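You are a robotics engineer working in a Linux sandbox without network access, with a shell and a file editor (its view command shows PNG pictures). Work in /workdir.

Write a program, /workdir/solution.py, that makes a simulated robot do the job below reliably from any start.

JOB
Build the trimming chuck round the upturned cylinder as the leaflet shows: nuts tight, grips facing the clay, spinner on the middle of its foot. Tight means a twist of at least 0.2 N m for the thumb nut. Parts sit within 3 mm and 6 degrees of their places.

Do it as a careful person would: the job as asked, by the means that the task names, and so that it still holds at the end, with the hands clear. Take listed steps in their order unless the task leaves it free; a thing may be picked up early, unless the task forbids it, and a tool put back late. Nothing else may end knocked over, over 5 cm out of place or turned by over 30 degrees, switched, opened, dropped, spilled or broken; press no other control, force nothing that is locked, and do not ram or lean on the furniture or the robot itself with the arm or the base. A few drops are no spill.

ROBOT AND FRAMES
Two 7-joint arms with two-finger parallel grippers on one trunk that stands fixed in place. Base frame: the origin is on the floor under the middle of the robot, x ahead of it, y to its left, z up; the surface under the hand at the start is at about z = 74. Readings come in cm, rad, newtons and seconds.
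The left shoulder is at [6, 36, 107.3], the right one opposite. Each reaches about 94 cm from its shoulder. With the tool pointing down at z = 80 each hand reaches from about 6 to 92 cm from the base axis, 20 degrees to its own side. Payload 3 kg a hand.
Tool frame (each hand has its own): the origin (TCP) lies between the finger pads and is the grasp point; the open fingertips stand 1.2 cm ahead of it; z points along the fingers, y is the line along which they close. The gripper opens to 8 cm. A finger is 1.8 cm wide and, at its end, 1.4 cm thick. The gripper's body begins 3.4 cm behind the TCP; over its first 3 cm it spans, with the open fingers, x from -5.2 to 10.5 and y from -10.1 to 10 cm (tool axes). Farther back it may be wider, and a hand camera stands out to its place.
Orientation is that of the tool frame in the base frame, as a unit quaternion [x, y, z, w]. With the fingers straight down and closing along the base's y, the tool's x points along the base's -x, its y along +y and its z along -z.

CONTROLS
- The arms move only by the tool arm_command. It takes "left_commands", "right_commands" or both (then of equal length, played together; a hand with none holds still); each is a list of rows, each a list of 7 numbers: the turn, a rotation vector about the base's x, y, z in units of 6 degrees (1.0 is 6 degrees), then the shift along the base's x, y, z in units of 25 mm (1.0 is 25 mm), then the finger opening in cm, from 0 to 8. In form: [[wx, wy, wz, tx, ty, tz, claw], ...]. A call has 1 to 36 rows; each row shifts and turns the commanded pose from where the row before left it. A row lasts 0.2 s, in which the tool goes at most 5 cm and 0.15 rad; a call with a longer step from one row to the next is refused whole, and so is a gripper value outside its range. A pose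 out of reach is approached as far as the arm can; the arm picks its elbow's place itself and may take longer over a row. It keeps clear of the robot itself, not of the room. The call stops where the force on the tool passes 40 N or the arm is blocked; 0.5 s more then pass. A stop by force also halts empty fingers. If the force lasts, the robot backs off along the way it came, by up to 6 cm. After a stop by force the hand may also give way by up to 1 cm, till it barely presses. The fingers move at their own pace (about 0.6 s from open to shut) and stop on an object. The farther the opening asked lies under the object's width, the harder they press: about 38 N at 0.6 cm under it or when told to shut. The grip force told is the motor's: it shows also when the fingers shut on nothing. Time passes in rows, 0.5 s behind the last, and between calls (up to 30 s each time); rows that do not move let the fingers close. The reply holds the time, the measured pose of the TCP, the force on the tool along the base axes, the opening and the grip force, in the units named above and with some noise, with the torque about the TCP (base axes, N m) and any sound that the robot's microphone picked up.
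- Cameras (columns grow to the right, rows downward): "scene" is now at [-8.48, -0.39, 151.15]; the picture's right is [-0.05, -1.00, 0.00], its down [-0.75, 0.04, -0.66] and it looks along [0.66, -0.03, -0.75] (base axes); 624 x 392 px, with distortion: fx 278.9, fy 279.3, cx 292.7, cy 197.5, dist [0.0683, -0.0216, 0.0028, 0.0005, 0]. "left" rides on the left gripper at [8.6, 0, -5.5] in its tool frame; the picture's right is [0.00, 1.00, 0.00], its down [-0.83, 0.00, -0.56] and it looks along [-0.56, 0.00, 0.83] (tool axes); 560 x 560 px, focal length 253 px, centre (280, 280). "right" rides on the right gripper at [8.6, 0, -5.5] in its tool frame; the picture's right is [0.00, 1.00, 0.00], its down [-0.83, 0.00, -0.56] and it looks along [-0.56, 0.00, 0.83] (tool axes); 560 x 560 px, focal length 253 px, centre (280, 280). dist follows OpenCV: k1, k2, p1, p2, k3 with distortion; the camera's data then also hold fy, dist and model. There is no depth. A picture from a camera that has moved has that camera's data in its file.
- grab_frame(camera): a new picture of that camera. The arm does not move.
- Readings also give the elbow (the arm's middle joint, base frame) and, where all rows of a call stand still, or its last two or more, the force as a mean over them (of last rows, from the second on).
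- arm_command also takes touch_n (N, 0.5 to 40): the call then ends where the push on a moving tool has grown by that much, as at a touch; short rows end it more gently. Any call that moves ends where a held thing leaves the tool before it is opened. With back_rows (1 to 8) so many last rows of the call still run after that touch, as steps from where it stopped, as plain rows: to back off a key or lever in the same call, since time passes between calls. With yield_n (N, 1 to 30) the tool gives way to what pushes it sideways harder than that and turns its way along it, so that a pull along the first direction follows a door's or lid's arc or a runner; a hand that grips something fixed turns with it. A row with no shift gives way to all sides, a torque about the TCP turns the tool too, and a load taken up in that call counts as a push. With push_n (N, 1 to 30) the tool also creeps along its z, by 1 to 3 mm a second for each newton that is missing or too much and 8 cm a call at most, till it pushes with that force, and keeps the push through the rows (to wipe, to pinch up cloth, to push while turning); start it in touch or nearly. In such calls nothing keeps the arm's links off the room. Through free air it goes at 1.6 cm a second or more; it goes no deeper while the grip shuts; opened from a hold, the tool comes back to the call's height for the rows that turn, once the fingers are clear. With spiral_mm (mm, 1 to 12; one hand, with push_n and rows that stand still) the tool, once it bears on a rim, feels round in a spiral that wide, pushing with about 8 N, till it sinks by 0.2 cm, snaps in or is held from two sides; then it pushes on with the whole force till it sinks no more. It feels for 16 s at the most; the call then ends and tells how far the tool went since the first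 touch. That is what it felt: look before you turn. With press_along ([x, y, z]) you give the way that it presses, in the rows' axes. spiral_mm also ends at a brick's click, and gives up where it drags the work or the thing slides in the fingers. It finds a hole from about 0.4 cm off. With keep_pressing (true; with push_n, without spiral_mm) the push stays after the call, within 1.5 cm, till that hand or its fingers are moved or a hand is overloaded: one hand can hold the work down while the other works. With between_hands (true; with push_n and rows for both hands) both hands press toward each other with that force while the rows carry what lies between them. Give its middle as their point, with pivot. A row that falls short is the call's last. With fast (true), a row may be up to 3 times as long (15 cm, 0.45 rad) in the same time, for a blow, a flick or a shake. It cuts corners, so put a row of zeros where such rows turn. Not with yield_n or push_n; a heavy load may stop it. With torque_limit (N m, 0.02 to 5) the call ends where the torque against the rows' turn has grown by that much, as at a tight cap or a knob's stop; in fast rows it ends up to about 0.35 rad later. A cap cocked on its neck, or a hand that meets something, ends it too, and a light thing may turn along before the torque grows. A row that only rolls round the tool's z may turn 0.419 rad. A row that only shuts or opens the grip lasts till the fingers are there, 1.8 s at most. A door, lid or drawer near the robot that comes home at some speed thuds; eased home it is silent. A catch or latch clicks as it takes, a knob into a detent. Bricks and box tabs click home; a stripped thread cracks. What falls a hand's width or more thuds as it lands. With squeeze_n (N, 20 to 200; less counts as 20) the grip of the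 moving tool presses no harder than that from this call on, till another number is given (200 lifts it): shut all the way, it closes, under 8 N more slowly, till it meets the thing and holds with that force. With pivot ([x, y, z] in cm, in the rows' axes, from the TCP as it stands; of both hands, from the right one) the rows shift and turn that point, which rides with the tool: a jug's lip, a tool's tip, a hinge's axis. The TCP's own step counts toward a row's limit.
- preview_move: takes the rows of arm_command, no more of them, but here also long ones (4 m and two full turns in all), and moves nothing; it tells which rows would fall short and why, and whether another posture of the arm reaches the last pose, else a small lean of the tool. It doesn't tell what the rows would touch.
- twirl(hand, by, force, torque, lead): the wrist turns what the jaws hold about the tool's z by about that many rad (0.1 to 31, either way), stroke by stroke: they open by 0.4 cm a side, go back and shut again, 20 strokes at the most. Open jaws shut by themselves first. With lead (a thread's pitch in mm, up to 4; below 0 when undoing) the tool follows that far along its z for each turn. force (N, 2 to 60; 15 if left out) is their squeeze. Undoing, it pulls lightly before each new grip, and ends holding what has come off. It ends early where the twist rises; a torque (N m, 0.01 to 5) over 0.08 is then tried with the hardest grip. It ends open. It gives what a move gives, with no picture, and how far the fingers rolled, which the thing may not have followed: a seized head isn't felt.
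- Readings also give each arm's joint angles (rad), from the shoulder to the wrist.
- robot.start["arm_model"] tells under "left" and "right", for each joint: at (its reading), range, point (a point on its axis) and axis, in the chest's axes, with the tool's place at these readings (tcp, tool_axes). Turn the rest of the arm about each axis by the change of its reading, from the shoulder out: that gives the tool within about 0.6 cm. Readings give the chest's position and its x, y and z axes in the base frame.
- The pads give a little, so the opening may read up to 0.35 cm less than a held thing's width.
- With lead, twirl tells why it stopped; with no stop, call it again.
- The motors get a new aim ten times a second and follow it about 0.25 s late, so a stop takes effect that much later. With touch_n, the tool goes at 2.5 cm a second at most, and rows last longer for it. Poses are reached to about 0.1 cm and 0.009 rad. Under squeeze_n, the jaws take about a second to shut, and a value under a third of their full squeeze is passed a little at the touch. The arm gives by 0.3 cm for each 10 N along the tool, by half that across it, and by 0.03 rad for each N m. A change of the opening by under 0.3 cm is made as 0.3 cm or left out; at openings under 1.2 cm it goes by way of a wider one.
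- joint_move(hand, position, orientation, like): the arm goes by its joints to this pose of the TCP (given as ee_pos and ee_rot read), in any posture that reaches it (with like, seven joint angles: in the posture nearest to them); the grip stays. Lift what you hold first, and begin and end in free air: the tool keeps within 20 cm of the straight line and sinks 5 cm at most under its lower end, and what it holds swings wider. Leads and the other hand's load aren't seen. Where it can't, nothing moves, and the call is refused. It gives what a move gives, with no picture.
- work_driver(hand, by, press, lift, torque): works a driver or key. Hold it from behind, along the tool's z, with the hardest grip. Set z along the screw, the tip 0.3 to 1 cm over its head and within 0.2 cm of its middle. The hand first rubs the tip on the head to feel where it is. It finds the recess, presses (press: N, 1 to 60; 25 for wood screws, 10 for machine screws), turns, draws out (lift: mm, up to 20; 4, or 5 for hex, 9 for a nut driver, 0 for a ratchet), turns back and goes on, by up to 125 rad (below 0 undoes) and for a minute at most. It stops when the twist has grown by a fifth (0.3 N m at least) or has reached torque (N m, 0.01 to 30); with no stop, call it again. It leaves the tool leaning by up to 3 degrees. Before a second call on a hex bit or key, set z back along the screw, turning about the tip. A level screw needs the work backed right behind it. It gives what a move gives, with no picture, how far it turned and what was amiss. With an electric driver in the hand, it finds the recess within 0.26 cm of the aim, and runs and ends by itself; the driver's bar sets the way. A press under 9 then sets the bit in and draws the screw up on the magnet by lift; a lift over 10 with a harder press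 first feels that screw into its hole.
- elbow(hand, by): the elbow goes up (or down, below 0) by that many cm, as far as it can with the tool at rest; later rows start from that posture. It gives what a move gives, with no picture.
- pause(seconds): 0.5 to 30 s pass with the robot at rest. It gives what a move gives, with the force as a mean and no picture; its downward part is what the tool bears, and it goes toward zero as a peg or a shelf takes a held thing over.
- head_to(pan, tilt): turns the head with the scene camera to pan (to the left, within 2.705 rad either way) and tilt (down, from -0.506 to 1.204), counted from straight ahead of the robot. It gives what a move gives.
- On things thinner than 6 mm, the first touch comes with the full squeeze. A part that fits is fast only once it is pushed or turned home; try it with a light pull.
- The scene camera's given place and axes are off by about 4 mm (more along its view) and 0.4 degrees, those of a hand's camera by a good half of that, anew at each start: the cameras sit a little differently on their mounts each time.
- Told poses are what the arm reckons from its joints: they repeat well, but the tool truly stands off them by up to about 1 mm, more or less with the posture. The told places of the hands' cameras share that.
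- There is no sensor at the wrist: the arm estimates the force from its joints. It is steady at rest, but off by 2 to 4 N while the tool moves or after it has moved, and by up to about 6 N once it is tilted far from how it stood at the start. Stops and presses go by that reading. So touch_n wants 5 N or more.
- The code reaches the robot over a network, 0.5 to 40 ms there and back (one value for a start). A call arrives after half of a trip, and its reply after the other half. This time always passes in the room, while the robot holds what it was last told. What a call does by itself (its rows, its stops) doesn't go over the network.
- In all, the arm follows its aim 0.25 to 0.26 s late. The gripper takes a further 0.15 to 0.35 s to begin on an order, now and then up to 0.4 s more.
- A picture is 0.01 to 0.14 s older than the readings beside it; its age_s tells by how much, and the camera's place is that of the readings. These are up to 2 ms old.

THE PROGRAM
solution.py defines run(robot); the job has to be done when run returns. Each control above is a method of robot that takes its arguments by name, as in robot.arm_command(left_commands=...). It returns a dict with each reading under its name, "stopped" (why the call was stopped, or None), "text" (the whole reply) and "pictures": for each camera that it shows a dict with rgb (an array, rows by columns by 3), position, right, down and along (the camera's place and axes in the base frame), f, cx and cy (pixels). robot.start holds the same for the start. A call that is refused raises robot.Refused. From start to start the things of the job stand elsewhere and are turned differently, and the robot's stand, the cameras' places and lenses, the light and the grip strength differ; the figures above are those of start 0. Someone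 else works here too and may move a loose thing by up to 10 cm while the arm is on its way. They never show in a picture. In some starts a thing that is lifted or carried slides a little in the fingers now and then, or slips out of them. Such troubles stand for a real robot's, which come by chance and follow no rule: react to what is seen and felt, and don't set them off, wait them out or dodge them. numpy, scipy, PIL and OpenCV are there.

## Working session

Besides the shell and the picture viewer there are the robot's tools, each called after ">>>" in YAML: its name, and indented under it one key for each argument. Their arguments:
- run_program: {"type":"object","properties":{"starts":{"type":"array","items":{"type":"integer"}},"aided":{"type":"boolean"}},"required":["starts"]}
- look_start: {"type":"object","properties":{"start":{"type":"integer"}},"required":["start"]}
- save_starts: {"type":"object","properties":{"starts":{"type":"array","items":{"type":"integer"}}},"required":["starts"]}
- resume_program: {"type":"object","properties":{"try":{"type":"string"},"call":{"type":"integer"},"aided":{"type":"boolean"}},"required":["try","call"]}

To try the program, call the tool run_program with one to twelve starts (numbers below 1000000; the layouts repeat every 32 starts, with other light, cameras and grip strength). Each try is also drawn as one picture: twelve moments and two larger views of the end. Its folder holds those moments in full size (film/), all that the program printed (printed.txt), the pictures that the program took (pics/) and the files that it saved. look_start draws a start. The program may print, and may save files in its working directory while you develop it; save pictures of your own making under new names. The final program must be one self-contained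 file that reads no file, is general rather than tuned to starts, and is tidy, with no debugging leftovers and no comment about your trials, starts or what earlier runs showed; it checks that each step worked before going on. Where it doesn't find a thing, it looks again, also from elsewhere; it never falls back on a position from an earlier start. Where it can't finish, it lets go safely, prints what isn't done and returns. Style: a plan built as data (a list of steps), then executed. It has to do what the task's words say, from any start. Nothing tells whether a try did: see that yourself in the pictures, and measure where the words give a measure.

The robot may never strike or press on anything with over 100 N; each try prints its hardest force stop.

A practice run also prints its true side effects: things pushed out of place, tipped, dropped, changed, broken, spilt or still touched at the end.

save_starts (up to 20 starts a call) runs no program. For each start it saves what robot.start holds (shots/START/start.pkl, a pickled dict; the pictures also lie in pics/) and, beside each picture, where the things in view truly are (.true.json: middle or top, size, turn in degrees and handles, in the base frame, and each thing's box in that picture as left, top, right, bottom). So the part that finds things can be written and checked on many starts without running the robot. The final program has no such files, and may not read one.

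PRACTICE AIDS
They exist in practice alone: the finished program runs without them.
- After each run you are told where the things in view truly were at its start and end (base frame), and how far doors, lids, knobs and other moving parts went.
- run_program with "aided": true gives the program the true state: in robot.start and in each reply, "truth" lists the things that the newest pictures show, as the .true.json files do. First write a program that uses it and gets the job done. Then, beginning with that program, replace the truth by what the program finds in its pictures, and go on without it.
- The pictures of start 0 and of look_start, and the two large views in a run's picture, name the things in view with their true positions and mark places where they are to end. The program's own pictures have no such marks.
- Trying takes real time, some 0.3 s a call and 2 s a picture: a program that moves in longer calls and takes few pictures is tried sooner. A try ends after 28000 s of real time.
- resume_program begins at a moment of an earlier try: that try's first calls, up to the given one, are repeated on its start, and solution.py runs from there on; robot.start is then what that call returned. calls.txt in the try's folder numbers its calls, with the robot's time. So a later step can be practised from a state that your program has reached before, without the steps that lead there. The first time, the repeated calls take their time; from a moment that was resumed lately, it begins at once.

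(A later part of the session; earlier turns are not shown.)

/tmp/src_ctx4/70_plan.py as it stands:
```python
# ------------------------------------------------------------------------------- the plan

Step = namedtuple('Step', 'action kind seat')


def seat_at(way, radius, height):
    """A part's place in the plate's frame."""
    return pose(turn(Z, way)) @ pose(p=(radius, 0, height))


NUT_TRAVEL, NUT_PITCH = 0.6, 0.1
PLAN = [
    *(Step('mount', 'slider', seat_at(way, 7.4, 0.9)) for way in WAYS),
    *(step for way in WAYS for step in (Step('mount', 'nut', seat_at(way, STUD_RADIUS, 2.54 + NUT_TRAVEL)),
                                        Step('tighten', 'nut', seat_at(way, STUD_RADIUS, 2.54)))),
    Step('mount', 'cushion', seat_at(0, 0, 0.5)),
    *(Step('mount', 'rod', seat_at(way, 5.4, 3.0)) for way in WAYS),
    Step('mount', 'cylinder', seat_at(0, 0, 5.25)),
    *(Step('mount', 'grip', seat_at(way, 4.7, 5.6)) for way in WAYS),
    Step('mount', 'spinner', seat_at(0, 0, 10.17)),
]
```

```bash
cd /workdir; cat src/60_planner.py src/70_plan.py
```

```text
# ------------------------------------------------------------------- choosing grasps and ways

# A Move takes a part with the tool at pick and lets it go with the tool at place: on its seat
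# if it is final, else on a free spot of the table.  held is the part's pose in the tool frame.
Move = namedtuple('Move', 'cost part arm pick opening width held place final')
Holds = namedtuple('Holds', 'tool held width opening exact cost')
PITCHES = span(56, 8)
NUT_OPENING = 3.5
EASY_REACH, PLATE_LEEWAY = 81.5, (3.9, 20)


def holds_on(part):
    """All the ways to close the fingers on a part.  A part that is taken askew turns into line with them."""
    kind, rows = part.kind, []
    for jaw, T, sign in itertools.product(kind.jaws, part.T @ kind.turns, (1, -1)):
        axis = sign * T[:3, :3] @ jaw.axis
        if abs(axis[2]) > 0.55:
            continue
        lines = [axis] + [unit(axis * [1, 1, 0])] * int(abs(axis[2]) > 0.15)
        if len(kind.turns) < 24:
            lines += [turn(Z, twist) @ lines[-1] for twist in (-30, -20, -10, 10, 20, 30) if abs(twist) * len(kind.turns) < 181]
        pitch, depth, play = lattice(PITCHES, jaw.depths, (0.9, 0.45)).T
        rise = 1.2 * np.cos(np.radians(pitch)) + 0.9 * np.abs(np.sin(np.radians(pitch))) - depth
        for line, (rank, centre) in itertools.product(lines, enumerate(apply(T, jaw.centres))):
            up, askew = unit(Z - line * line[2]), angle(axis, line)
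            tool = pose(np.c_[np.cross(up, line), line, -up] @ turn(Y, pitch), centre + np.outer(rise, up))
            lined_up = pose(align(axis, line), centre) @ shifted(part.T, -centre)
            cost = (lean(tool) / 22) ** 2 + 1.5 * (jaw.depths[0] - depth) + 0.9 - play + 0.2 * rank + askew / 8
            rows.append(np.c_[tool.reshape(-1, 16), (inverse(tool) @ lined_up).reshape(-1, 16), 0 * cost + jaw.width,
                              np.minimum(jaw.width + 2 * play + askew / 15, 8), 0 * cost + (jaw.exact and askew < 1), cost])
    rows = np.vstack(rows)
    rows = rows[np.unique((rows[:, np.r_[:16, 32:34]] * 50).round(), axis=0, return_index=True)[1]]
    return Holds(rows[:, :16].reshape(-1, 4, 4), rows[:, 16:32].reshape(-1, 4, 4), *rows[:, 32:].T)


def approach(tool):
    return np.array([tool, backed(tool, 2), backed(tool, 5), raised(tool, 2)])


def cheapest(costs, surcharge, tries=2500):
    """The index and sum of the least cost plus surcharge, which is dear to compute; (None, inf) if none."""
    best, least = None, np.inf
    for flat in np.argsort(costs, axis=None)[:tries]:
        index = np.unravel_index(flat, costs.shape)
        if costs[index] + (0 if best is None else 0.3) >= least:
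            break
        total = costs[index] + surcharge(*index)
        if total < least:
            best, least = index, total
    return best, least


class Planner:
    """Chooses poses and ways that the arms can reach and that keep them clear of everything."""

    def __init__(self, world, arms):
        self.world, self.arms = world, arms
        self.shunned, self.detours = [], 0

    def gaps(self, arm, tools, opening, solids, load=None):
        """The hand's distance from each solid that it comes near in these poses, and that solid's berth."""
        balls = arm.hand(tools, opening, load)
        balls = balls[np.argsort(balls[:, 2] - balls[:, 3])]
        bottoms = balls[:, 2] - balls[:, 3]
        for solid in solids + [PARKED_HAND.at(other.parking) for other in self.arms if other is not arm]:
            low = balls[:np.searchsorted(bottoms, solid.corners[:, 2].max() + solid.berth[1])]
            low = low[norm(low[:, :3] - solid.centre) < solid.radius + solid.berth[1] + low[:, 3]]
            if len(low):
                yield (solid.distance(low[:, :3]) - low[:, 3]).min(), solid.berth

    def crowding(self, arm, tools, opening, solids, load=None):
        """A cost for how near the hand comes to the solids in these poses; infinite if too near."""
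        if not np.isfinite(arm.strain(np.array(tools))).all():
            return np.inf
        cost = 0.0
        for gap, (least, wished) in self.gaps(arm, tools, opening, solids, load):
            if gap < least:
                return np.inf
            cost += 1.5 * ramp(gap, wished, least) ** 2
        return cost

    def effort(self, arm, tools):
        """A cost for taking up tool poses: strain, the way there, and bad luck with them before."""
        distance, degrees = apart(tools, arm.tool)
        return (arm.strain(tools) + 0.4 * ramp(distance, 0, 60) + 0.4 * ramp(degrees, 0, 180)
                + sum(1.5 * close(tools, T, 6.5, 20) for T in self.shunned))

    def pick_checker(self, arm, part, holds):
        """A function that tells the crowding of a hold, on the way to it and while the fingers close."""
        solids, others = self.world.obstacles(), self.world.obstacles(part)

        @functools.cache
        def check(k):
            cost = self.crowding(arm, approach(holds.tool[k]), holds.opening[k], solids)
            return cost if cost == np.inf else cost + 0.2 * self.crowding(arm, [holds.tool[k]], holds.width[k], others)
        return check

    def placing(self, arm, part, held, tool, width):
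        """The crowding where a part is set down from above and let go."""
        solids = self.world.obstacles(part) + [
            solid.at(tool @ held) for solid in part.kind.shape.solids]
        return self.crowding(arm, [raised(tool, h) for h in (0, 1.5, 4)], width + 0.8, solids)

    def mounting(self, part, seat):
        """The best move that takes a part straight to a seat, or None."""
        holds, moves = holds_on(part), []
        goals = raised(self.world.plate @ seat, part.kind.gap) @ part.kind.turns
        places = goals @ inverse(holds.held)[:, None]
        for arm in self.arms:
            picking, known = self.pick_checker(arm, part, holds), {}

            def surcharge(k, j):
                key = (places[k, j] * 20).round().astype(int).tobytes()
                if key not in known and picking(k) < np.inf:
                    known[key] = self.placing(arm, part, holds.held[k], places[k, j], holds.width[k])
                return picking(k) + known.get(key, np.inf)

            costs = (np.where(holds.exact, holds.cost, np.inf) + self.effort(arm, holds.tool))[:, None] + (
                self.effort(arm, places) + (lean(places) / 12) ** 2)
            index, cost = cheapest(costs, surcharge, 20000)
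            if index:
                k = index[0]
                moves.append(Move(cost, part, arm, holds.tool[k], holds.opening[k], holds.width[k], holds.held[k],
                                  places[index], True))
        return min(moves, key=first, default=None)

    def free_spots(self, part):
        """The clearest spots on the table before the plate, where both arms reach."""
        spots = lattice(np.arange(40, 54, 2), np.arange(-16, 28, 2), [TABLE + 0.5])
        room = np.min([solid.distance(spots) for solid in self.world.obstacles(part) if solid is not TABLE_TOP], 0)
        values = np.minimum(room, 11) - 0.1 * np.abs(spots[:, 1] - 4) + 10
        return [spot - 0.5 * Z for spot in itertools.islice(peaks(np.where(room > 4, values, 0), spots, 8, 0), 3)]

    def release_costs(self, kind, held):
        """For each hold and each pitch of the tool: what it costs to let the part go like that."""
        pitches = span(60, 3)
        ups = (DOWN @ turn(Y, pitches))[:, 2] @ held[..., :3, :3]
        tilts = np.degrees(np.arccos(np.clip([(ups @ twins.T).max(-1) for twins in kind.ups], -1, 1)))
        turns_left = np.array([angle(rest[2], Z) / 90 for rest in kind.rests])[tilts.argmin(0)]
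        tilt = tilts.min(0)
        cost = 20 * turns_left + 2 * (tilt / kind.settle) ** 2 + (pitches / 30) ** 2
        return pitches, np.where(tilt < kind.settle, cost, np.inf), turns_left

    def setting_down(self, arm, part, held, width):
        """The best tool pose to set a held part down on the table, as (cost, pose)."""
        pitches, costs, _ = self.release_costs(part.kind, held)
        spots = self.free_spots(part)
        choices = lattice(range(len(pitches)), range(0, 360, 30), range(len(spots)), (0.05, 0.4, 0.8))
        pitch, spot, drop = choices[:, 0].astype(int), choices[:, 2].astype(int), choices[:, 3]
        if not spots:
            return np.inf, None
        R = turn(Z, choices[:, 1]) @ DOWN @ turn(Y, pitches[pitch]) @ held[:3, :3]
        height = -(R[:, 2] @ part.kind.shape.corners.T).min(1)
        tools = pose(R, np.array(spots)[spot] + np.outer(height + drop, Z)) @ inverse(held)
        costs = np.minimum(costs, 60 + (pitches / 30) ** 2)[pitch] + self.effort(arm, tools) + 0.3 * spot + 3 * drop
        index, cost = cheapest(costs, lambda k: self.placing(arm, part, held, tools[k], width), 400)
        return cost, index and tools[index]

    def staging(self, part):
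        """The best move that takes a part to a free spot, as near upright as one move can, or None."""
        holds, moves = holds_on(part), []
        least = self.release_costs(part.kind, holds.held)[1].min(1)
        for arm in self.arms:
            picking, known, places = self.pick_checker(arm, part, holds), {}, {}

            def surcharge(k):
                if picking(k) == np.inf:
                    return np.inf
                key = (inverse(holds.held[k])[2] * 20).round().astype(int).tobytes()
                if key not in known:
                    known[key] = self.setting_down(arm, part, holds.held[k], holds.width[k])[0]
                return picking(k) + max(known[key] - least[k] - 1, 0)

            index, cost = cheapest(holds.cost + least + self.effort(arm, holds.tool), surcharge)
            if index:
                k = index[0]
                moves.append(Move(cost + 5 - 0.8 * least[k], part, arm, holds.tool[k], holds.opening[k], holds.width[k], holds.held[k],
                                  None, False))
        return min(moves, key=first, default=None)

    def dragging(self, part):
        """How to press one fingertip on a low part and draw it into the open: (arm, opening, tool, shift), or None."""
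        arm, solids = min(self.arms, key=lambda arm: norm(arm.shoulder - part.middle)), self.world.obstacles(part)
        corners = apply(part.T, part.kind.shape.corners)
        top = np.r_[part.middle[:2], corners[:, 2].max()]
        yaw, roll, pitch, side = lattice(range(0, 360, 5), span(14, 7), span(56, 4), (-1, 0, 1)).T
        R = turn(Z, yaw) @ turn(X, roll) @ DOWN @ turn(Y, pitch)
        tips = np.c_[-0.9 * np.sign(pitch), 4.7 * side, 1.2 + 0 * side]
        tools, openings = pose(R, top - (R @ tips[..., None])[..., 0]), 8 * np.abs(side)
        costs = self.effort(arm, tools) + (roll / 7) ** 2 + (pitch / 40) ** 2
        crowding = functools.cache(lambda k: self.crowding(arm, approach(tools[k]), openings[k], solids))

        def hardship(point):
            return (max(norm(point - arm.shoulder) - 84, 0) - min(self.world.leaflet.distance(point), 14)
                    - min([solid.distance(point) for solid in self.world.screens(part)] + [6]))

        shifts = [length * turn(Z, way)[:, 0] for length in (4.5, 2.5) for way in range(0, 360, 20)]
        for shift in sorted(shifts, key=lambda shift: hardship(top + shift)) if np.ptp(corners[:, 2]) < 3.5 else ():
            steps = np.outer((0.33, 0.67, 1), shift)
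            swept = (corners + 0.2 * Z + steps[:, None]).reshape(-1, 3)
            if hardship(top + shift) < hardship(top) - 1 and min(solid.distance(swept).min() for solid in solids) > 0.1:
                index, _ = cheapest(costs, lambda k: crowding(k) + (
                    crowding(k) < np.inf and self.crowding(arm, shifted(tools[k], steps), openings[k], solids)))
                if index:
                    return arm, openings[index], tools[index], shift
        return None

    def remoteness(self, plate):
        """How far the farthest stud is from the shoulder that is nearer to it."""
        return np.min([norm((apply(plate, STUDS) - arm.shoulder)[:, :2]) for arm in self.arms], 0).max()

    def towing(self, origin):
        """How to draw the plate nearer by a stud, which it trails: (arm, tool, shift, the plate's new pose), or None."""
        plate, solids, options = self.world.plate, self.world.obstacles(), []
        for stud, heading, length in itertools.product(STUDS @ plate[:3, :3].T, range(120, 241, 10), np.arange(2, 7, 0.5)):
            shift = length * turn(Z, heading)[:, 0]
            twist = np.cross(stud, shift) / (STUD_RADIUS ** 2 + (2 / 3 * PLATE_RADIUS) ** 2)
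            moved = pose(spin(np.degrees(twist)) @ plate[:3, :3], plate[:3, 3] + shift - np.cross(twist, stud))
            room = min(board.distance(apply(moved, DISC.corners)).min() for board in self.world.boards)
            if close(moved, origin, *PLATE_LEEWAY) and room > 0.6 and self.remoteness(moved) < self.remoteness(plate) - 1:
                for arm, side in itertools.product(self.arms, (90, -90)):
                    tool = pose(turn(Z, heading + side) @ DOWN, plate[:3, 3] + stud + 2.1 * Z)
                    cost = max(self.remoteness(moved), EASY_REACH - 2) + 0.1 * length + 0.3 * self.effort(arm, tool)
                    options.append((cost, arm, tool, shift, moved))
        for _, arm, tool, shift, moved in sorted(options, key=first):
            if self.crowding(arm, [tool, raised(tool, 3), shifted(tool, shift + STUD_HEIGHT * Z)], 3, solids) < np.inf:
                return arm, tool, shift, moved
        return None

    def next_move(self, parts, seat):
        """The best move for one of the parts.  Detours by the table grow dearer as they add up."""
        direct = min(filter(None, (self.mounting(part, seat) for part in parts)), key=first, default=None)
        if direct and direct.cost < 6:
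            return direct
        moves = [move._replace(cost=move.cost + 4 * self.detours * move.part.upright)
                 for move in map(self.staging, parts) if move]
        return min(moves + [direct] * bool(direct), key=first, default=None)

    def lookout(self, arm, point, distance, without=(), avoid=()):
        """A tool pose, unlike those to avoid, from which the camera sees a point, as (cost, pose)."""
        axis = np.cross(unit((point - arm.shoulder) * [1, 1, 0]), Z)
        yaw, tip, back = lattice(range(0, 360, 20), (0, 15, 30, 45), (0, 4, 9)).T
        tools = backed(pose(turn(axis, tip) @ turn(Z, yaw) @ DOWN, point), distance + back[:, None])
        costs = (self.effort(arm, tools) + (tip / 22) ** 2 + 0.15 * back
                 + sum(4 * ramp(apart(tools, T)[1], 75, 20) for T in avoid))
        screens, solids, around = self.world.screens(*without), self.world.obstacles(), point + circle(1.2, 0.3, 8)

        def surcharge(k):
            eye = (tools[k] @ CAMERA_MOUNT)[:3, 3]
            hidden = np.any([solid.hides(eye, around) for solid in screens], 0).mean()
            return 5 * hidden + 2 * self.crowding(arm, [tools[k], raised(tools[k], 2)], 8, solids)

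        index, cost = cheapest(costs, surcharge)
        return cost, index and tools[index]

    def route(self, arm, goal):
        """Poses, one for each row, that take the tool to a goal clear of everything."""
        start, solids = arm.tool, self.world.obstacles()
        opening = arm.width if arm.load else max(arm.width, arm.opening)
        hang = 1.2 if arm.load is None else arm.load.kind.shape.radius + norm(arm.load.T[:3, 3])

        def over(T, height, farthest=200):
            return pose(T[:3, :3], [min(T[0, 3], farthest), T[1, 3], max(T[2, 3], height)])

        ways = [[]] * int(close(start, goal, 7, 45))
        for height, farthest in itertools.product(np.array([0, 4, 9]) + 86 + hang, (200, 70, 55)):
            ways.append([over(start, height), over(start, height, farthest), over(goal, height, farthest), over(goal, height)])
        ways += [[over(backed(start, 8), 90 + hang, farthest), over(backed(goal, 8), 90 + hang, farthest)] for farthest in (200, 55)]
        best, least = None, np.inf
        for rank, via in enumerate(ways):
            if 0.3 * rank >= least:
                break
            poses = [start]
            for T in via + [goal]:
                if not close(poses[-1], T, 0.01, 0.1):
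                    poses += arm.glide(poses[-1], T)
            inner = [T for T in poses[1:-1] if not close(T, start, 1, 3)]
            cost = 0.3 * rank + (self.crowding(arm, inner, opening, solids, arm.load) if inner else 0)
            if cost < least:
                best, least = poses[1:] or [goal], cost
        if best is None:
            raise Trouble(f'no clear way for the {arm.name} arm')
        return best

    def strokes(self, nut, degrees):
        """The best way to turn a nut, as (cost, arm, first tool pose in the nut's frame, stroke), or None."""
        solids, options = self.world.obstacles(), [(np.inf, None)]
        for pitch, arm in itertools.product(sorted(span(32, 4), key=abs), self.arms):
            if (pitch / 12) ** 2 > min(options, key=first)[0]:
                break
            holds = pose(turn(Z, -12.0 * np.arange(30)) @ DOWN @ turn(Y, pitch), 0.95 * Z)
            tools = nut @ holds
            costs = arm.strain(tools) + [self.crowding(arm, [T, raised(T, 3)], NUT_OPENING, solids) for T in tools]
            for start, steps in itertools.product(range(0, 30, 3), range(2, 16)):
                worst = costs[np.arange(start, start + steps + 1) % 30].max()
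                options.append((worst + (pitch / 12) ** 2 + degrees / steps / 120 + self.effort(arm, tools[start]),
                                arm, holds[start], 12 * steps))
        best = min(options, key=first)
        return best if best[1] else None
# ------------------------------------------------------------------------------- the plan

# A step is the method of Job with that name, and its arguments.
Step = namedtuple('Step', 'name action arguments')
NUT_TRAVEL, NUT_PITCH = 0.6, 0.1


def seat_at(way, radius, height):
    """A part's place in the plate's frame."""
    return pose(turn(Z, way)) @ pose(p=(radius, 0, height))


def mount_step(name, way, radius, height):
    return Step(f'mount a {name}', 'mount', (KINDS[name], seat_at(way, radius, height)))


PLAN = [
    Step('find the parts', 'survey', ()),
    Step('have the plate within reach', 'draw_plate', ()),
    *(mount_step('slider', way, 7.4, 0.9) for way in WAYS),
    *(step for way in WAYS for step in (mount_step('nut', way, STUD_RADIUS, 2.54 + NUT_TRAVEL),
                                        Step('tighten a nut', 'tighten', (seat_at(way, STUD_RADIUS, 2.54),)))),
    mount_step('cushion', 0, 0, 0.5),
    *(mount_step('rod', way, 5.4, 3.0) for way in WAYS),
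    mount_step('cylinder', 0, 0, 5.25),
    *(mount_step('grip', way, 4.7, 5.6) for way in WAYS),
    mount_step('spinner', 0, 0, 10.17),
]
```

```bash
cd /workdir; sed -n 1,260p src/80_job.py
```

```text
# ------------------------------------------------------------------------------- the work

SURVEY = {'left': [(46, 22, 102), (72, 22, 100), (72, 45, 100), (48, 48, 102)],
          'right': [(46, -5, 102), (70, -8, 100), (72, -35, 100), (46, -35, 102)]}
HELD = (0.5, 0.05, 0.5, 1, 10, 1)
SEATED = (0.3, 0.3, 0.05, 1, 1, 10)
SLID = (0.002, 0.002, 0.5, 0.01, 0.01, 0.01)


class Job:
    """Carries out the steps of the plan, checking each and recovering from mishaps."""

    def __init__(self, robot):
        self.robot, self.world = robot, World()
        self.arms = [Arm(robot, 'right'), Arm(robot, 'left')]
        self.planner = Planner(self.world, self.arms)
        self.first_plate, self.lost, self.blocked = None, None, 0
        self.survey_shifts = itertools.cycle([(0, 0, 0), (-4, 4, 3), (-2, -4, -3)])
        self.rest()

    def rest(self):
        reply = self.robot.pause(seconds=0.5)
        for arm in self.arms:
            arm.read(reply)

    def travel(self, arm, goal):
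        """Take an arm to a pose, with the other arm out of its way."""
        for other in self.arms:
            if other is not arm:
                self.park(other)
        self.planner.shunned.append(goal)
        arm.follow(self.planner.route(arm, goal))
        self.planner.shunned.pop()

    def park(self, arm):
        if not close(arm.tool, arm.parking, 2, 10):
            arm.follow(self.planner.route(arm, arm.parking))

    def look_at(self, point, distance, without=(), avoid=(), arms=None):
        """Take a picture of a point from a free place.  Returns the arm and its view."""
        cost, tool, arm = min(((*self.planner.lookout(arm, point, distance, without, avoid), arm)
                               for arm in arms or self.arms), key=first)
        if tool is None:
            raise Trouble('there is no place to look from')
        arm.opening = 8
        self.travel(arm, tool)
        return arm, arm.look()

    # ---- finding things

    def survey(self):
        """Look over the table, calibrate both cameras on the plate, and find all parts."""
        world, views = self.world, []
        elsewhere = next(self.survey_shifts)
        for arm in self.arms:
            arm.go(arm.parking, 4)
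        for arm in self.arms:
            for point in SURVEY[arm.name]:
                arm.go(pose(DOWN, np.add(point, elsewhere)), 4)
                views.append(arm.look())
            arm.go(arm.parking, 4)
        world.find_fixtures(views)
        room = min(wall.distance(self.arms[0].parking[:3, 3]) for wall in world.walls)
        self.arms[0].parking = shifted(self.arms[0].parking, -np.clip(room - 20, 0, 13) * Y)
        for arm in self.arms:
            near = []
            for _ in range(4):
                near.append(self.look_at(world.plate[:3, 3], 14, avoid=[view.tool for view in near], arms=[arm])[1])
            world.set_plate(calibrate(arm.camera, fit(PLATE, world.plate, near, world.clutter(), LEVEL), near))
            views += near
            note('mount', arm.name, arm.camera.mount[:3, 3], rotvec(arm.camera.mount[:3, :3]), T=world.plate)
        world.find_boards(views)
        self.first_plate = world.plate
        world.parts = [Part(KINDS['rod'], slot) for slot in world.slots]
        for name in ('cylinder', 'slider', 'grip', 'cushion', 'nut', 'spinner'):
            world.search(KINDS[name], views)
        note('survey', len(world.parts))
        return True

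    def seek(self, kind, near):
        """Look for the missing parts of a kind: around a point first, then all over the table."""
        middle, views = self.world.plate[:3, 3], []
        everywhere = lattice((44, 66, 88), middle[1] + span(48, 16), [TABLE])
        around = near * [1, 1, 0] + circle(10, TABLE, 4, phase=45)
        for points in ([near], around, *np.array_split(everywhere[np.argsort(norm(everywhere - near))], 3)):
            for point in points:
                point = point * [1, 1, 0] + (self.world.ground(point[None])[0] + 1) * Z
                if min(solid.distance(point) for solid in self.world.walls + [self.world.leaflet]) > 1:
                    with contextlib.suppress(Trouble):
                        views.append(self.look_at(point, 20, avoid=[view.tool for view in views[-1:]])[1])
            if views and not self.world.search(kind, views):
                return
        if not self.world.loose(kind):
            raise Hopeless(f'no {kind.name} can be found')

    def find_plate_again(self):
        views, middle = [], self.world.plate[:3, 3]
        for _ in range(2):
            views.append(self.look_at(middle, 22, avoid=[view.tool for view in views])[1])
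        self.world.find_plate(middle, views)

    def check_on(self, part, views):
        """Measure a loose part anew; if it is gone, look for it and start the step afresh."""
        if not self.world.follow(part, views):
            self.lose(part)

    def lose(self, part):
        self.world.parts.remove(part)
        self.lost = part
        raise Trouble(f'the {part.kind.name} is not where it was')

    # ---- handling parts

    def take(self, part, choose):
        """Look at a part, grasp it as choose() says, and lift it.  Returns the move."""
        arm, view = self.look_at(part.middle, 9, [part])
        views = {arm: [view]}
        self.check_on(part, [view])
        for _ in range(4):
            move = choose()
            if move is None:
                raise Trouble(f'the {part.kind.name} cannot be taken')
            arm, before = move.arm, part.T
            note('move', part.kind.name, arm.name, move.final, round(move.cost, 1), 'lean', round(lean(move.pick)),
                 move.final and round(lean(move.place)), 'open', move.opening)
            arm.opening = max(move.opening, 6)
            self.travel(arm, backed(move.pick, 5))
            views.setdefault(arm, []).append(arm.look())
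            self.check_on(part, views[arm][-2:])
            if close(before, part.T, 0.25, 4):
                break
        pick = part.T @ inverse(before) @ move.pick
        self.planner.shunned.append(pick)
        arm.opening = move.opening
        arm.go(backed(pick, 4))
        arm.settle(backed(pick, 4))
        if arm.feel(pick, 8, 0.5):
            raise Trouble(f'the fingers met something by the {part.kind.name}')
        arm.settle(pick)
        arm.set_fingers(0, squeeze_n=part.kind.squeeze)
        note('gripped', round(arm.width, 2), arm.force)
        if arm.width < 0.3:
            self.lose(part)
        if not -0.6 < arm.width - move.width < 0.35:
            raise Trouble(f'the fingers did not close on the {part.kind.name} as they should')
        self.planner.shunned.pop()
        self.world.parts.remove(part)
        view = arm.look()
        drift = (inverse(view.tool) @ pick @ move.held - move.held)[:3, 3] * [1, 0, 1]
        self.lost, arm.load, arm.load_width = part, Part(part.kind, shifted(move.held, drift)), arm.width
        self.record_load(arm, view)
        arm.go(raised(arm.tool, 4.5), 1)
        return move

    def record_load(self, arm, view):
        """Note how a part looks that has just been grasped and is known to lie as planned, or nearly."""
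        load, screens = arm.load, self.world.screens()
        planned = view.tool @ load.T
        seen = fit(load.kind.shape, planned, [view], screens, HELD, view.tool[:3, :3])
        good, fair = (match(load.kind.shape, T, [view], screens) or -1 for T in (seen, planned))
        note('record', round(good, 2), round(fair, 2), (seen - planned)[:3, 3] @ view.tool[:3, :3], rotvec(seen[:3, :3] @ planned[:3, :3].T) @ view.tool[:3, :3], T=planned)
        if good > load.kind.clear:
            load.seen = inverse(view.tool) @ seen
            load.T = shifted(load.T, (load.seen - load.T)[1, 3] * Y)
            if good > max(fair + 0.2, 0.68) and not close(seen, planned, 0.7, 4):
                load.T = load.seen

    def measure_load(self, arm, view):
        """Follow the load if it has slid or turned in the fingers since it was last seen."""
        load, axes = arm.load, view.tool[:3, :3]
        shape, before = load.kind.shape, view.tool @ load.seen
        guesses = [before] + [fit(shape, before, [view], (), sigma, axes) for sigma in (SLID, HELD)]
        goods = np.array([match(shape, T, [view]) or -1 for T in guesses])
        seen = inverse(view.tool) @ guesses[(goods - [0, 0.08, 0.25]).argmax()]
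        note('load', goods, (seen - load.seen)[:3, 3], rotvec(seen[:3, :3] @ load.seen[:3, :3].T), T=view.tool @ seen @ inverse(load.seen) @ load.T)
        if goods.max() < 0.15 and shape.colour in ('blue', 'red', 'yellow'):
            raise Trouble(f'the {load.kind.name} sits badly in the fingers')
        load.T, load.seen = seen @ inverse(load.seen) @ load.T, seen

    def let_go(self, arm, rise):
        """Open the fingers a little and leave upward.  Returns the part, loose where it was let go."""
        part = Part(arm.load.kind, arm.tool @ arm.load.T)
        self.world.parts.append(part)
        arm.load = self.lost = None
        arm.set_fingers(arm.width + 0.9)
        arm.go(raised(arm.tool, rise), 1)
        return part

    def set_down(self, arm):
        """Put the load on a free spot of the table."""
        kind = arm.load.kind
        self.planner.detours += 1
        place = self.planner.setting_down(arm, arm.load, arm.load.T, arm.width)[1]
        if place is None:
            raise Hopeless(f'there is no place to put the {kind.name} down')
        note('set down', round(lean(place)), place[:3, 3])
        self.travel(arm, raised(place, 4))
        arm.settle(raised(place, 4))
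        arm.feel(raised(place, -0.1), 6, 0.3)
        part = self.let_go(arm, 5)
        R = align(kind.lying(part.T)[1], Z) @ part.T[:3, :3]
        part.T = pose(R, [*part.T[:2, 3], TABLE + kind.height(R)])

    def insert(self, arm, move, seat):
        """Bring the load over its seat, measure both, and lower it by touch till it is home."""
        kind, world = arm.load.kind, self.world
        seat = seat @ kind.turns[apart(world.plate @ seat @ kind.turns, move.place @ move.held)[1].argmin()]
        aside = 0.4 * (kind.shape is GRIP) * (world.plate @ seat)[:3, 0]
        self.travel(arm, shifted(move.place, (kind.travel + 3) * Z + aside))
        for attempt in range(3):
            view = arm.look()
            self.measure_load(arm, view)
            world.refit_plate([view], world.clutter() + kind.shape.at(view.tool @ arm.load.T))
            place = self.aim(kind, seat, [view], kind.shape.at(view.tool @ arm.load.T)) @ inverse(arm.load.T)
            if self.planner.placing(arm, arm.load, arm.load.T, raised(place, kind.gap + 0.3), arm.width) == np.inf:
                raise Trouble(f'the {kind.name} has shifted too far in the fingers')
            above = raised(place, kind.travel + 0.4)
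            if aside.any():
                arm.go(shifted(above, aside), 0.7)
            arm.go(above, 0.7)
            arm.settle(above)
            end = raised(place, kind.gap or -0.25)
            arm.feel(end, 6)
            note('touch', round(arm.tool[2, 3] - place[2, 3], 2), arm.force, (arm.tool - place)[:2, 3])
            if kind.push > 6:
                arm.feel(raised(place, -1), kind.push, 0.1)
                note('push', round(arm.tool[2, 3] - place[2, 3], 2), arm.force)
            if attempt and arm.tool[2, 3] - place[2, 3] > kind.gap + kind.short < kind.travel:
                arm.play([arm.tool], push_n=max(kind.push, 8), spiral_mm=1 + attempt, press_along=[0, 0, -1])
                arm.feel(shifted(arm.tool, (end - arm.tool)[2, 3] * Z), 6)
                note('spiral', round(arm.tool[2, 3] - place[2, 3], 2), arm.force, (arm.tool - place)[:2, 3])
            if -0.6 < arm.tool[2, 3] - place[2, 3] < kind.gap + kind.short:
                arm.play([raised(arm.tool, 0.025 * max(abs(arm.force[2]) - 3, 0))])
                return
            arm.go(raised(place, kind.travel + 3), 1)
        raise Trouble(f'the {kind.name} does not go in')

    def aim(self, kind, seat, views, screens):
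        """Where a part has to go; the spinner follows the cylinder as the views show it."""
        goal = self.world.plate @ seat
        if kind.shape is SPINNER:
            cylinder = next(part for part in self.world.parts if part.kind.shape is CYLINDER)
            T = fit(CYLINDER, cylinder.T, views, screens + self.world.screens(cylinder), SEATED, slack=0.3)
            note('cylinder', (T - cylinder.T)[:3, 3], T=T)
            goal[:2, 3] = T[:2, 3]
        return goal

    def is_home(self, part, seat, views):
        """Whether the views show a part on its seat.  If so, it counts as mounted."""
        kind, screens = part.kind, self.world.screens(part)
        self.world.refit_plate(views, self.world.clutter())
        goal = kind.twin(self.aim(kind, seat, views, []), part.T)
        T = fit(kind.shape, goal, views, screens, SEATED, slack=0.3)
        good = match(kind.shape, T, views, screens) or -1
        note('home', kind.name, round(good, 2), (T - goal)[:3, 3], rotvec(T[:3, :3] @ goal[:3, :3].T), T=T)
        home = good > 0.7 * kind.clear and close(T, goal, 0.22, 4 if len(kind.turns) < 10 else 20)
        part.T, part.seat = T, inverse(self.world.plate) @ T if home else None
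        return home

    def clear_way(self, works, keep, near):
```

```bash
cd /workdir; sed -n 260,500p src/80_job.py; cat src/90_dev.py; cat build.sh
```

```text
    def clear_way(self, works, keep, near):
        """Move aside one of the loose parts that stand in the way of something; failing that, allow brushing the cloth."""
        def works_without(parts):
            with self.world.lacking(parts):
                return works()

        blockers = sorted((part for part in self.world.loose() if part not in keep),
                          key=lambda part: min(norm(part.middle - point) for point in near))[:7]
        if works_without(blockers):
            for part in blockers[::-1]:
                if works_without([other for other in blockers if other is not part]):
                    blockers.remove(part)
            for part in filter(self.planner.staging, blockers):
                return self.put_aside(part)
        self.world.cloth, self.blocked = [], self.blocked + 1
        raise (Trouble if self.blocked < 4 else Hopeless)('the way is blocked')

    def drag(self, part):
        """Draw a part that no grasp reaches into the open with a fingertip.  Returns whether that can be tried."""
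        plan = self.planner.dragging(part)
        if plan:
            arm, opening, tool, shift = plan
            note('drag', arm.name, opening, lean(tool), tool[:3, 1], shift)
            self.planner.shunned.append(tool)
            arm.opening = opening
            self.travel(arm, backed(tool, 5))
            arm.go(raised(tool, 0.8), 1)
            arm.feel(raised(tool, -0.4), 5, 0.1)
            note('pressed', arm.tool[2, 3] - tool[2, 3], arm.force)
            arm.play([arm.tool] * 4 + arm.glide(arm.tool, shifted(arm.tool, shift), 0.3), push_n=7, press_along=[0, 0, -1])
            note('dragged', (arm.tool - tool)[:3, 3], arm.force)
            arm.go(raised(arm.tool, 4), 1)
            part.T = shifted(part.T, (arm.tool - tool)[:3, 3] * [1, 1, 0])
        return bool(plan)

    def put_aside(self, part):
        self.set_down(self.take(part, lambda: self.planner.staging(part)).arm)

    # ---- the steps

    def draw_plate(self):
        """If a stud is hard to reach, draw the plate a little nearer.  Returns whether nothing is left to do."""
        world, planner = self.world, self.planner
        plan = planner.remoteness(world.plate) > EASY_REACH and planner.towing(self.first_plate)
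        if not plan:
            return True
        arm, tool, shift, moved = plan
        note('tow', arm.name, tool[:3, 3], shift, planner.remoteness(world.plate), planner.remoteness(moved), T=moved)
        for part in world.loose():
            if DISC.at(moved).distance(apply(part.T, part.kind.shape.corners)).min() < 1 and planner.staging(part):
                return self.put_aside(part)
        arm.opening, before = 3, world.plate
        self.travel(arm, raised(tool, 5))
        world.refit_plate([arm.look()], world.clutter())
        if arm.feel(shifted(tool, (world.plate - before)[:3, 3]), 8, 0.5):
            raise Trouble('the fingers met something by the stud')
        arm.set_fingers(0, squeeze_n=20)
        note('stud', arm.width, arm.force)
        if not 0.3 < arm.width < 0.9:
            raise Trouble('the fingers missed the stud')
        arm.go(shifted(arm.tool, shift), 0.3)
        note('towed', arm.tool[:3, 3], arm.force)
        arm.set_fingers(3)
        arm.go(raised(arm.tool, 5), 1)
        world.set_plate(moved)
        self.find_plate_again()
        note('found', planner.remoteness(world.plate), T=world.plate)
        return False

    def mount(self, kind, seat):
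        """One attempt to put a part of a kind on its seat.  Returns whether it is there."""
        world, planner = self.world, self.planner
        if not world.loose(kind):
            self.seek(kind, world.plate[:3, 3])
        strays = [part for part in world.loose() if norm((part.T - world.plate)[:2, 3]) < PLATE_RADIUS]
        for part in strays:
            if part.kind is not kind:
                return self.put_aside(part)
        parts = strays or world.loose(kind)
        move = planner.next_move(parts, seat)
        if move is None:
            for part in parts:
                self.check_on(part, [self.look_at(part.middle, 9, [part])[1]])
            move = planner.next_move(parts, seat)
        if move is None and any(map(self.drag, parts)):
            return False
        if move is None:
            return self.clear_way(lambda: any(map(planner.staging, parts)) or any(map(planner.dragging, parts)),
                                  parts, [part.middle for part in parts])
        part = move.part
        if not move.final and planner.detours > 1 and part.upright and part.middle[0] < 55 and not self.blocked:
            return self.clear_way(lambda: planner.mounting(part, seat), [part], [world.plate[:3, 3], part.middle])
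        move = self.take(part, lambda: planner.next_move([part], seat))
        if not move.final:
            return self.set_down(move.arm)
        self.insert(move.arm, move, seat)
        part = self.let_go(move.arm, kind.travel + 3 + 2 * (kind.shape is CYLINDER))
        move.arm.set_fingers(6)
        views = [move.arm.look()]
        if not self.is_home(part, seat, views):
            views.append(self.look_at(part.middle, 9, [part], [views[0].tool], [move.arm])[1])
            if not self.is_home(part, seat, views):
                self.check_on(part, views)
        return part.seat is not None

    def gauge(self, arm, nut, seat):
        """Measure how high a nut stands on its stud and how it is turned."""
        world, view = self.world, arm.look()
        world.refit_plate([view], world.clutter())
        heights = (world.plate @ seat)[:3, 3] + np.outer(np.arange(0, 0.8, 0.1), Z)
        good, T = best_fit(NUT, [(R, heights) for R in nut.kind.orientations[0]], [view], world.screens(nut),
                           (0.02, 0.02, 0.5, 0.5, 0.5, 15), 0.2, 3)
        note('gauge', round(good, 2), (T - world.plate @ seat)[:3, 3], T=T)
        if good < nut.kind.clear:
            raise Trouble('the nut is not seen on its stud')
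        nut.T = nut.kind.twin(pose(turn(Z, bearing(T[:, 0])), T[:3, 3]), nut.T)
        nut.seat = inverse(world.plate) @ nut.T

    def turn_nut(self, nut, seat, degrees):
        """Turn a nut with the hardest grip, stroke by stroke.  Returns how far it lagged, up to whole flats."""
        def seated():
            return self.world.plate @ pose(nut.seat[:3, :3], seat[:3, 3])

        def turned(by):
            return seated() @ pose(turn(Z, -by), -NUT_PITCH * by / 360 * Z) @ hold

        if not self.planner.strokes(seated(), degrees):
            self.clear_way(lambda: self.planner.strokes(seated(), degrees), [], [nut.middle])
            raise Trouble('something stood in the way of the nut')
        _, arm, hold, sweep = self.planner.strokes(seated(), degrees)
        note('strokes', arm.name, round(lean(turned(0))), sweep)
        arm.opening = 6
        self.travel(arm, raised(turned(0), 4))
        self.gauge(arm, nut, seat)
        arm.opening = NUT_OPENING
        arm.go(raised(turned(0), 2))
        arm.settle(raised(turned(0), 2))
        if arm.feel(turned(0), 8, 0.5):
            raise Trouble('the fingers met something by the nut')
        arm.settle(turned(0))
        count = int(np.ceil(degrees / sweep))
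        arc = [turned(by) for by in np.linspace(0, degrees / count, int(degrees / count / 8) + 2)]
        for stroke in range(count):
            if stroke:
                arm.follow(arc[-2::-1])
            arm.set_fingers(0, squeeze_n=200)
            if not 2 < arm.width < 2.8:
                raise Trouble('the fingers missed the nut')
            arm.follow(arc[1:])
            note('stroke', stroke, arm.width, arm.torque, arm.force)
            arm.set_fingers(NUT_OPENING)
        arm.go(raised(arm.tool, 4), 1)
        arm.set_fingers(6)
        before = nut.seat
        self.gauge(arm, nut, seat)
        return (bearing(nut.seat[:, 0]) - bearing(before[:, 0]) + degrees) % 36

    def tighten(self, seat):
        """One attempt to screw a nut down.  Returns whether it is tight.

        The hardest grip slips over the nut's corners at about 0.4 N m, so a nut that is down and
        stays behind in a last short stroke is tight.
        """
        nut = next((part for part in self.world.parts if part.seat is not None and close(part.seat, seat, 1, 181)), None)
        if nut is None:
            self.mount(KINDS['nut'], raised(seat, NUT_TRAVEL))
            return False
        self.turn_nut(nut, seat, 360 * (max((nut.seat - seat)[2, 3], 0) / NUT_PITCH + 0.5))
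        slack = (nut.seat - seat)[2, 3]
        if slack > NUT_TRAVEL - 0.1:
            nut.seat = None
            raise Trouble('the nut has not caught the thread')
        if slack > 0.12:
            return False
        lag = self.turn_nut(nut, seat, 24)
        note('lag', round(lag))
        return 12 < lag < 30

    def recover(self, trouble):
        """Get the hands free and the picture of the table right again after a mishap."""
        self.rest()
        for arm in self.arms:
            if arm.load and arm.width < arm.load_width - 0.5:
                self.lost.T, arm.load = arm.tool @ arm.load.T, None
            if not arm.load and arm.opening == 0:
                arm.set_fingers(arm.width + 1)
            if arm.tool[2, 3] < 90:
                arm.play(arm.glide(arm.tool, raised(backed(arm.tool, 1), 5), 1))
            if arm.load:
                self.set_down(arm)
        if isinstance(trouble, Moved):
            self.find_plate_again()
        if self.lost:
            self.seek(self.lost.kind, self.lost.middle)
            self.lost = None

    def carry_out(self, step):
        """Attempt a step till it is done."""
        action, trouble = getattr(self, step.action), None
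        self.planner.shunned, self.planner.detours, self.blocked = [], 0, 0
        for _ in range(24):
            try:
                if trouble:
                    self.recover(trouble)
                trouble = None
                if action(*step.arguments):
                    return
            except (Trouble, self.robot.Refused) as error:
                print(f'{step.name}: {error}')
                trouble = error
        raise Hopeless('too many attempts')

    def withdraw(self):
        """Let go of anything held and park both hands."""
        for _ in range(3):
            with contextlib.suppress(Trouble, Hopeless, self.robot.Refused):
                self.lost = None
                if any(arm.load or arm.opening == 0 for arm in self.arms):
                    self.recover(None)
                for arm in self.arms:
                    self.park(arm)
                return
        for arm in self.arms:
            with contextlib.suppress(Trouble, self.robot.Refused):
                if arm.load:
                    arm.feel(raised(arm.tool, TABLE - arm.tool[2, 3]), 6, 0.4)
                    self.let_go(arm, 10)


def run(robot):
    job, steps = Job(robot), list(PLAN)
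    try:
        while steps:
            job.carry_out(steps[0])
            steps.pop(0)
    except Hopeless as error:
        print(f'Stopped: {error}.  Not done: ' + ', '.join(step.name for step in steps))
    job.withdraw()

# ---- development only
import pickle, time, traceback, sys
np.set_printoptions(precision=2, suppress=True, linewidth=200)
_LOG = open('log.txt', 'w'); _STATE = {'truth': [], 't': 0, 'calls': 0, 'pics': 0, 't0': time.time()}
def note(*words, T=None):
    extra = ''
    if T is not None and _STATE['truth']:
        t = min(_STATE['truth'], key=lambda t: norm(T[:3, 3] - t['centre']))
        extra = f"| true {t['name'].split()[-1]} err {T[:3, 3] - t['centre']} yaw {bearing(T[:, 0]):.0f}/{t['yaw']} tilt {angle(T[:3, 2], Z):.0f}/{t['tilt']}"
    elif T is not None:
        extra = f"| at {T[:3, 3]} yaw {bearing(T[:, 0]):.0f} tilt {angle(T[:3, 2], Z):.0f}"
    print(f"[{_STATE['t']:.0f}s c{_STATE['calls']} p{_STATE['pics']}]", *[np.round(w, 2) if isinstance(w, float) else w for w in words], extra, file=_LOG, flush=True)
class _Spy:
    def __init__(self, robot): self._r = robot; self.Refused = robot.Refused; self.start = robot.start
    def __getattr__(self, name):
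        def call(**kw):
            _STATE['calls'] += 1
            r = getattr(self._r, name)(**kw)
            _STATE['t'] = r.get('t', _STATE['t'])
            if name == 'grab_frame':
                _STATE['pics'] += 1; _STATE['truth'] = r.get('truth') or []
                h = kw['camera']; pickle.dump(dict(n=_STATE['pics'], cam=h, pic=r['pictures'][h], truth=r.get('truth'), width=_STATE.get(h)), _PICS); _PICS.flush()
            for h in ('left', 'right'):
                if h + '_gripper_width' in r: _STATE[h] = r[h + '_gripper_width']
                if h + '_elbow' in r: _STATE['elbow'] = min(_STATE.get('elbow', 0), r[h + '_elbow'][1])
            for k in r:
                if 'sound' in k or 'heard' in k: note('SOUND', k, r[k])
            if r.get('stopped') and 'as much as was asked' not in r['stopped']: note('STOP', r['stopped'])
            return r
        return call
_PICS = open('pics.pkl', 'wb')
_run, _carry, _print = run, Job.carry_out, print
def _carry_out(self, step):
    note('=====', step.name, step.arguments and round(bearing(step.arguments[-1][:, 0])))
    pickle.dump(dict(world=self.world, mounts=[(a.camera, a.bias) for a in self.arms]), open(f"state{_STATE['calls']}.pkl", 'wb')) if False else None
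    _carry(self, step)
Job.carry_out = _carry_out
def print(*a, **k):
    _print(*a, **k)
    if 'file' not in k: note('!!!', *a)
def run(robot):
    try: _run(_Spy(robot))
    except Exception: print(traceback.format_exc()[-1200:])
    print(f"t {_STATE['t']:.0f} calls {_STATE['calls']} pics {_STATE['pics']} real {time.time() - _STATE['t0']:.0f} cpu {time.process_time():.0f} elbow {_STATE['elbow']}")
#!/bin/bash
# ./build.sh [limit]  -> development build
cd /workdir; for f in src/[0-9]*.py; do cat $f; echo; done > solution.py
[ -n "$1" ] && echo "PLAN = $1" >> solution.py
python3 -m py_compile solution.py && wc -l solution.py
```

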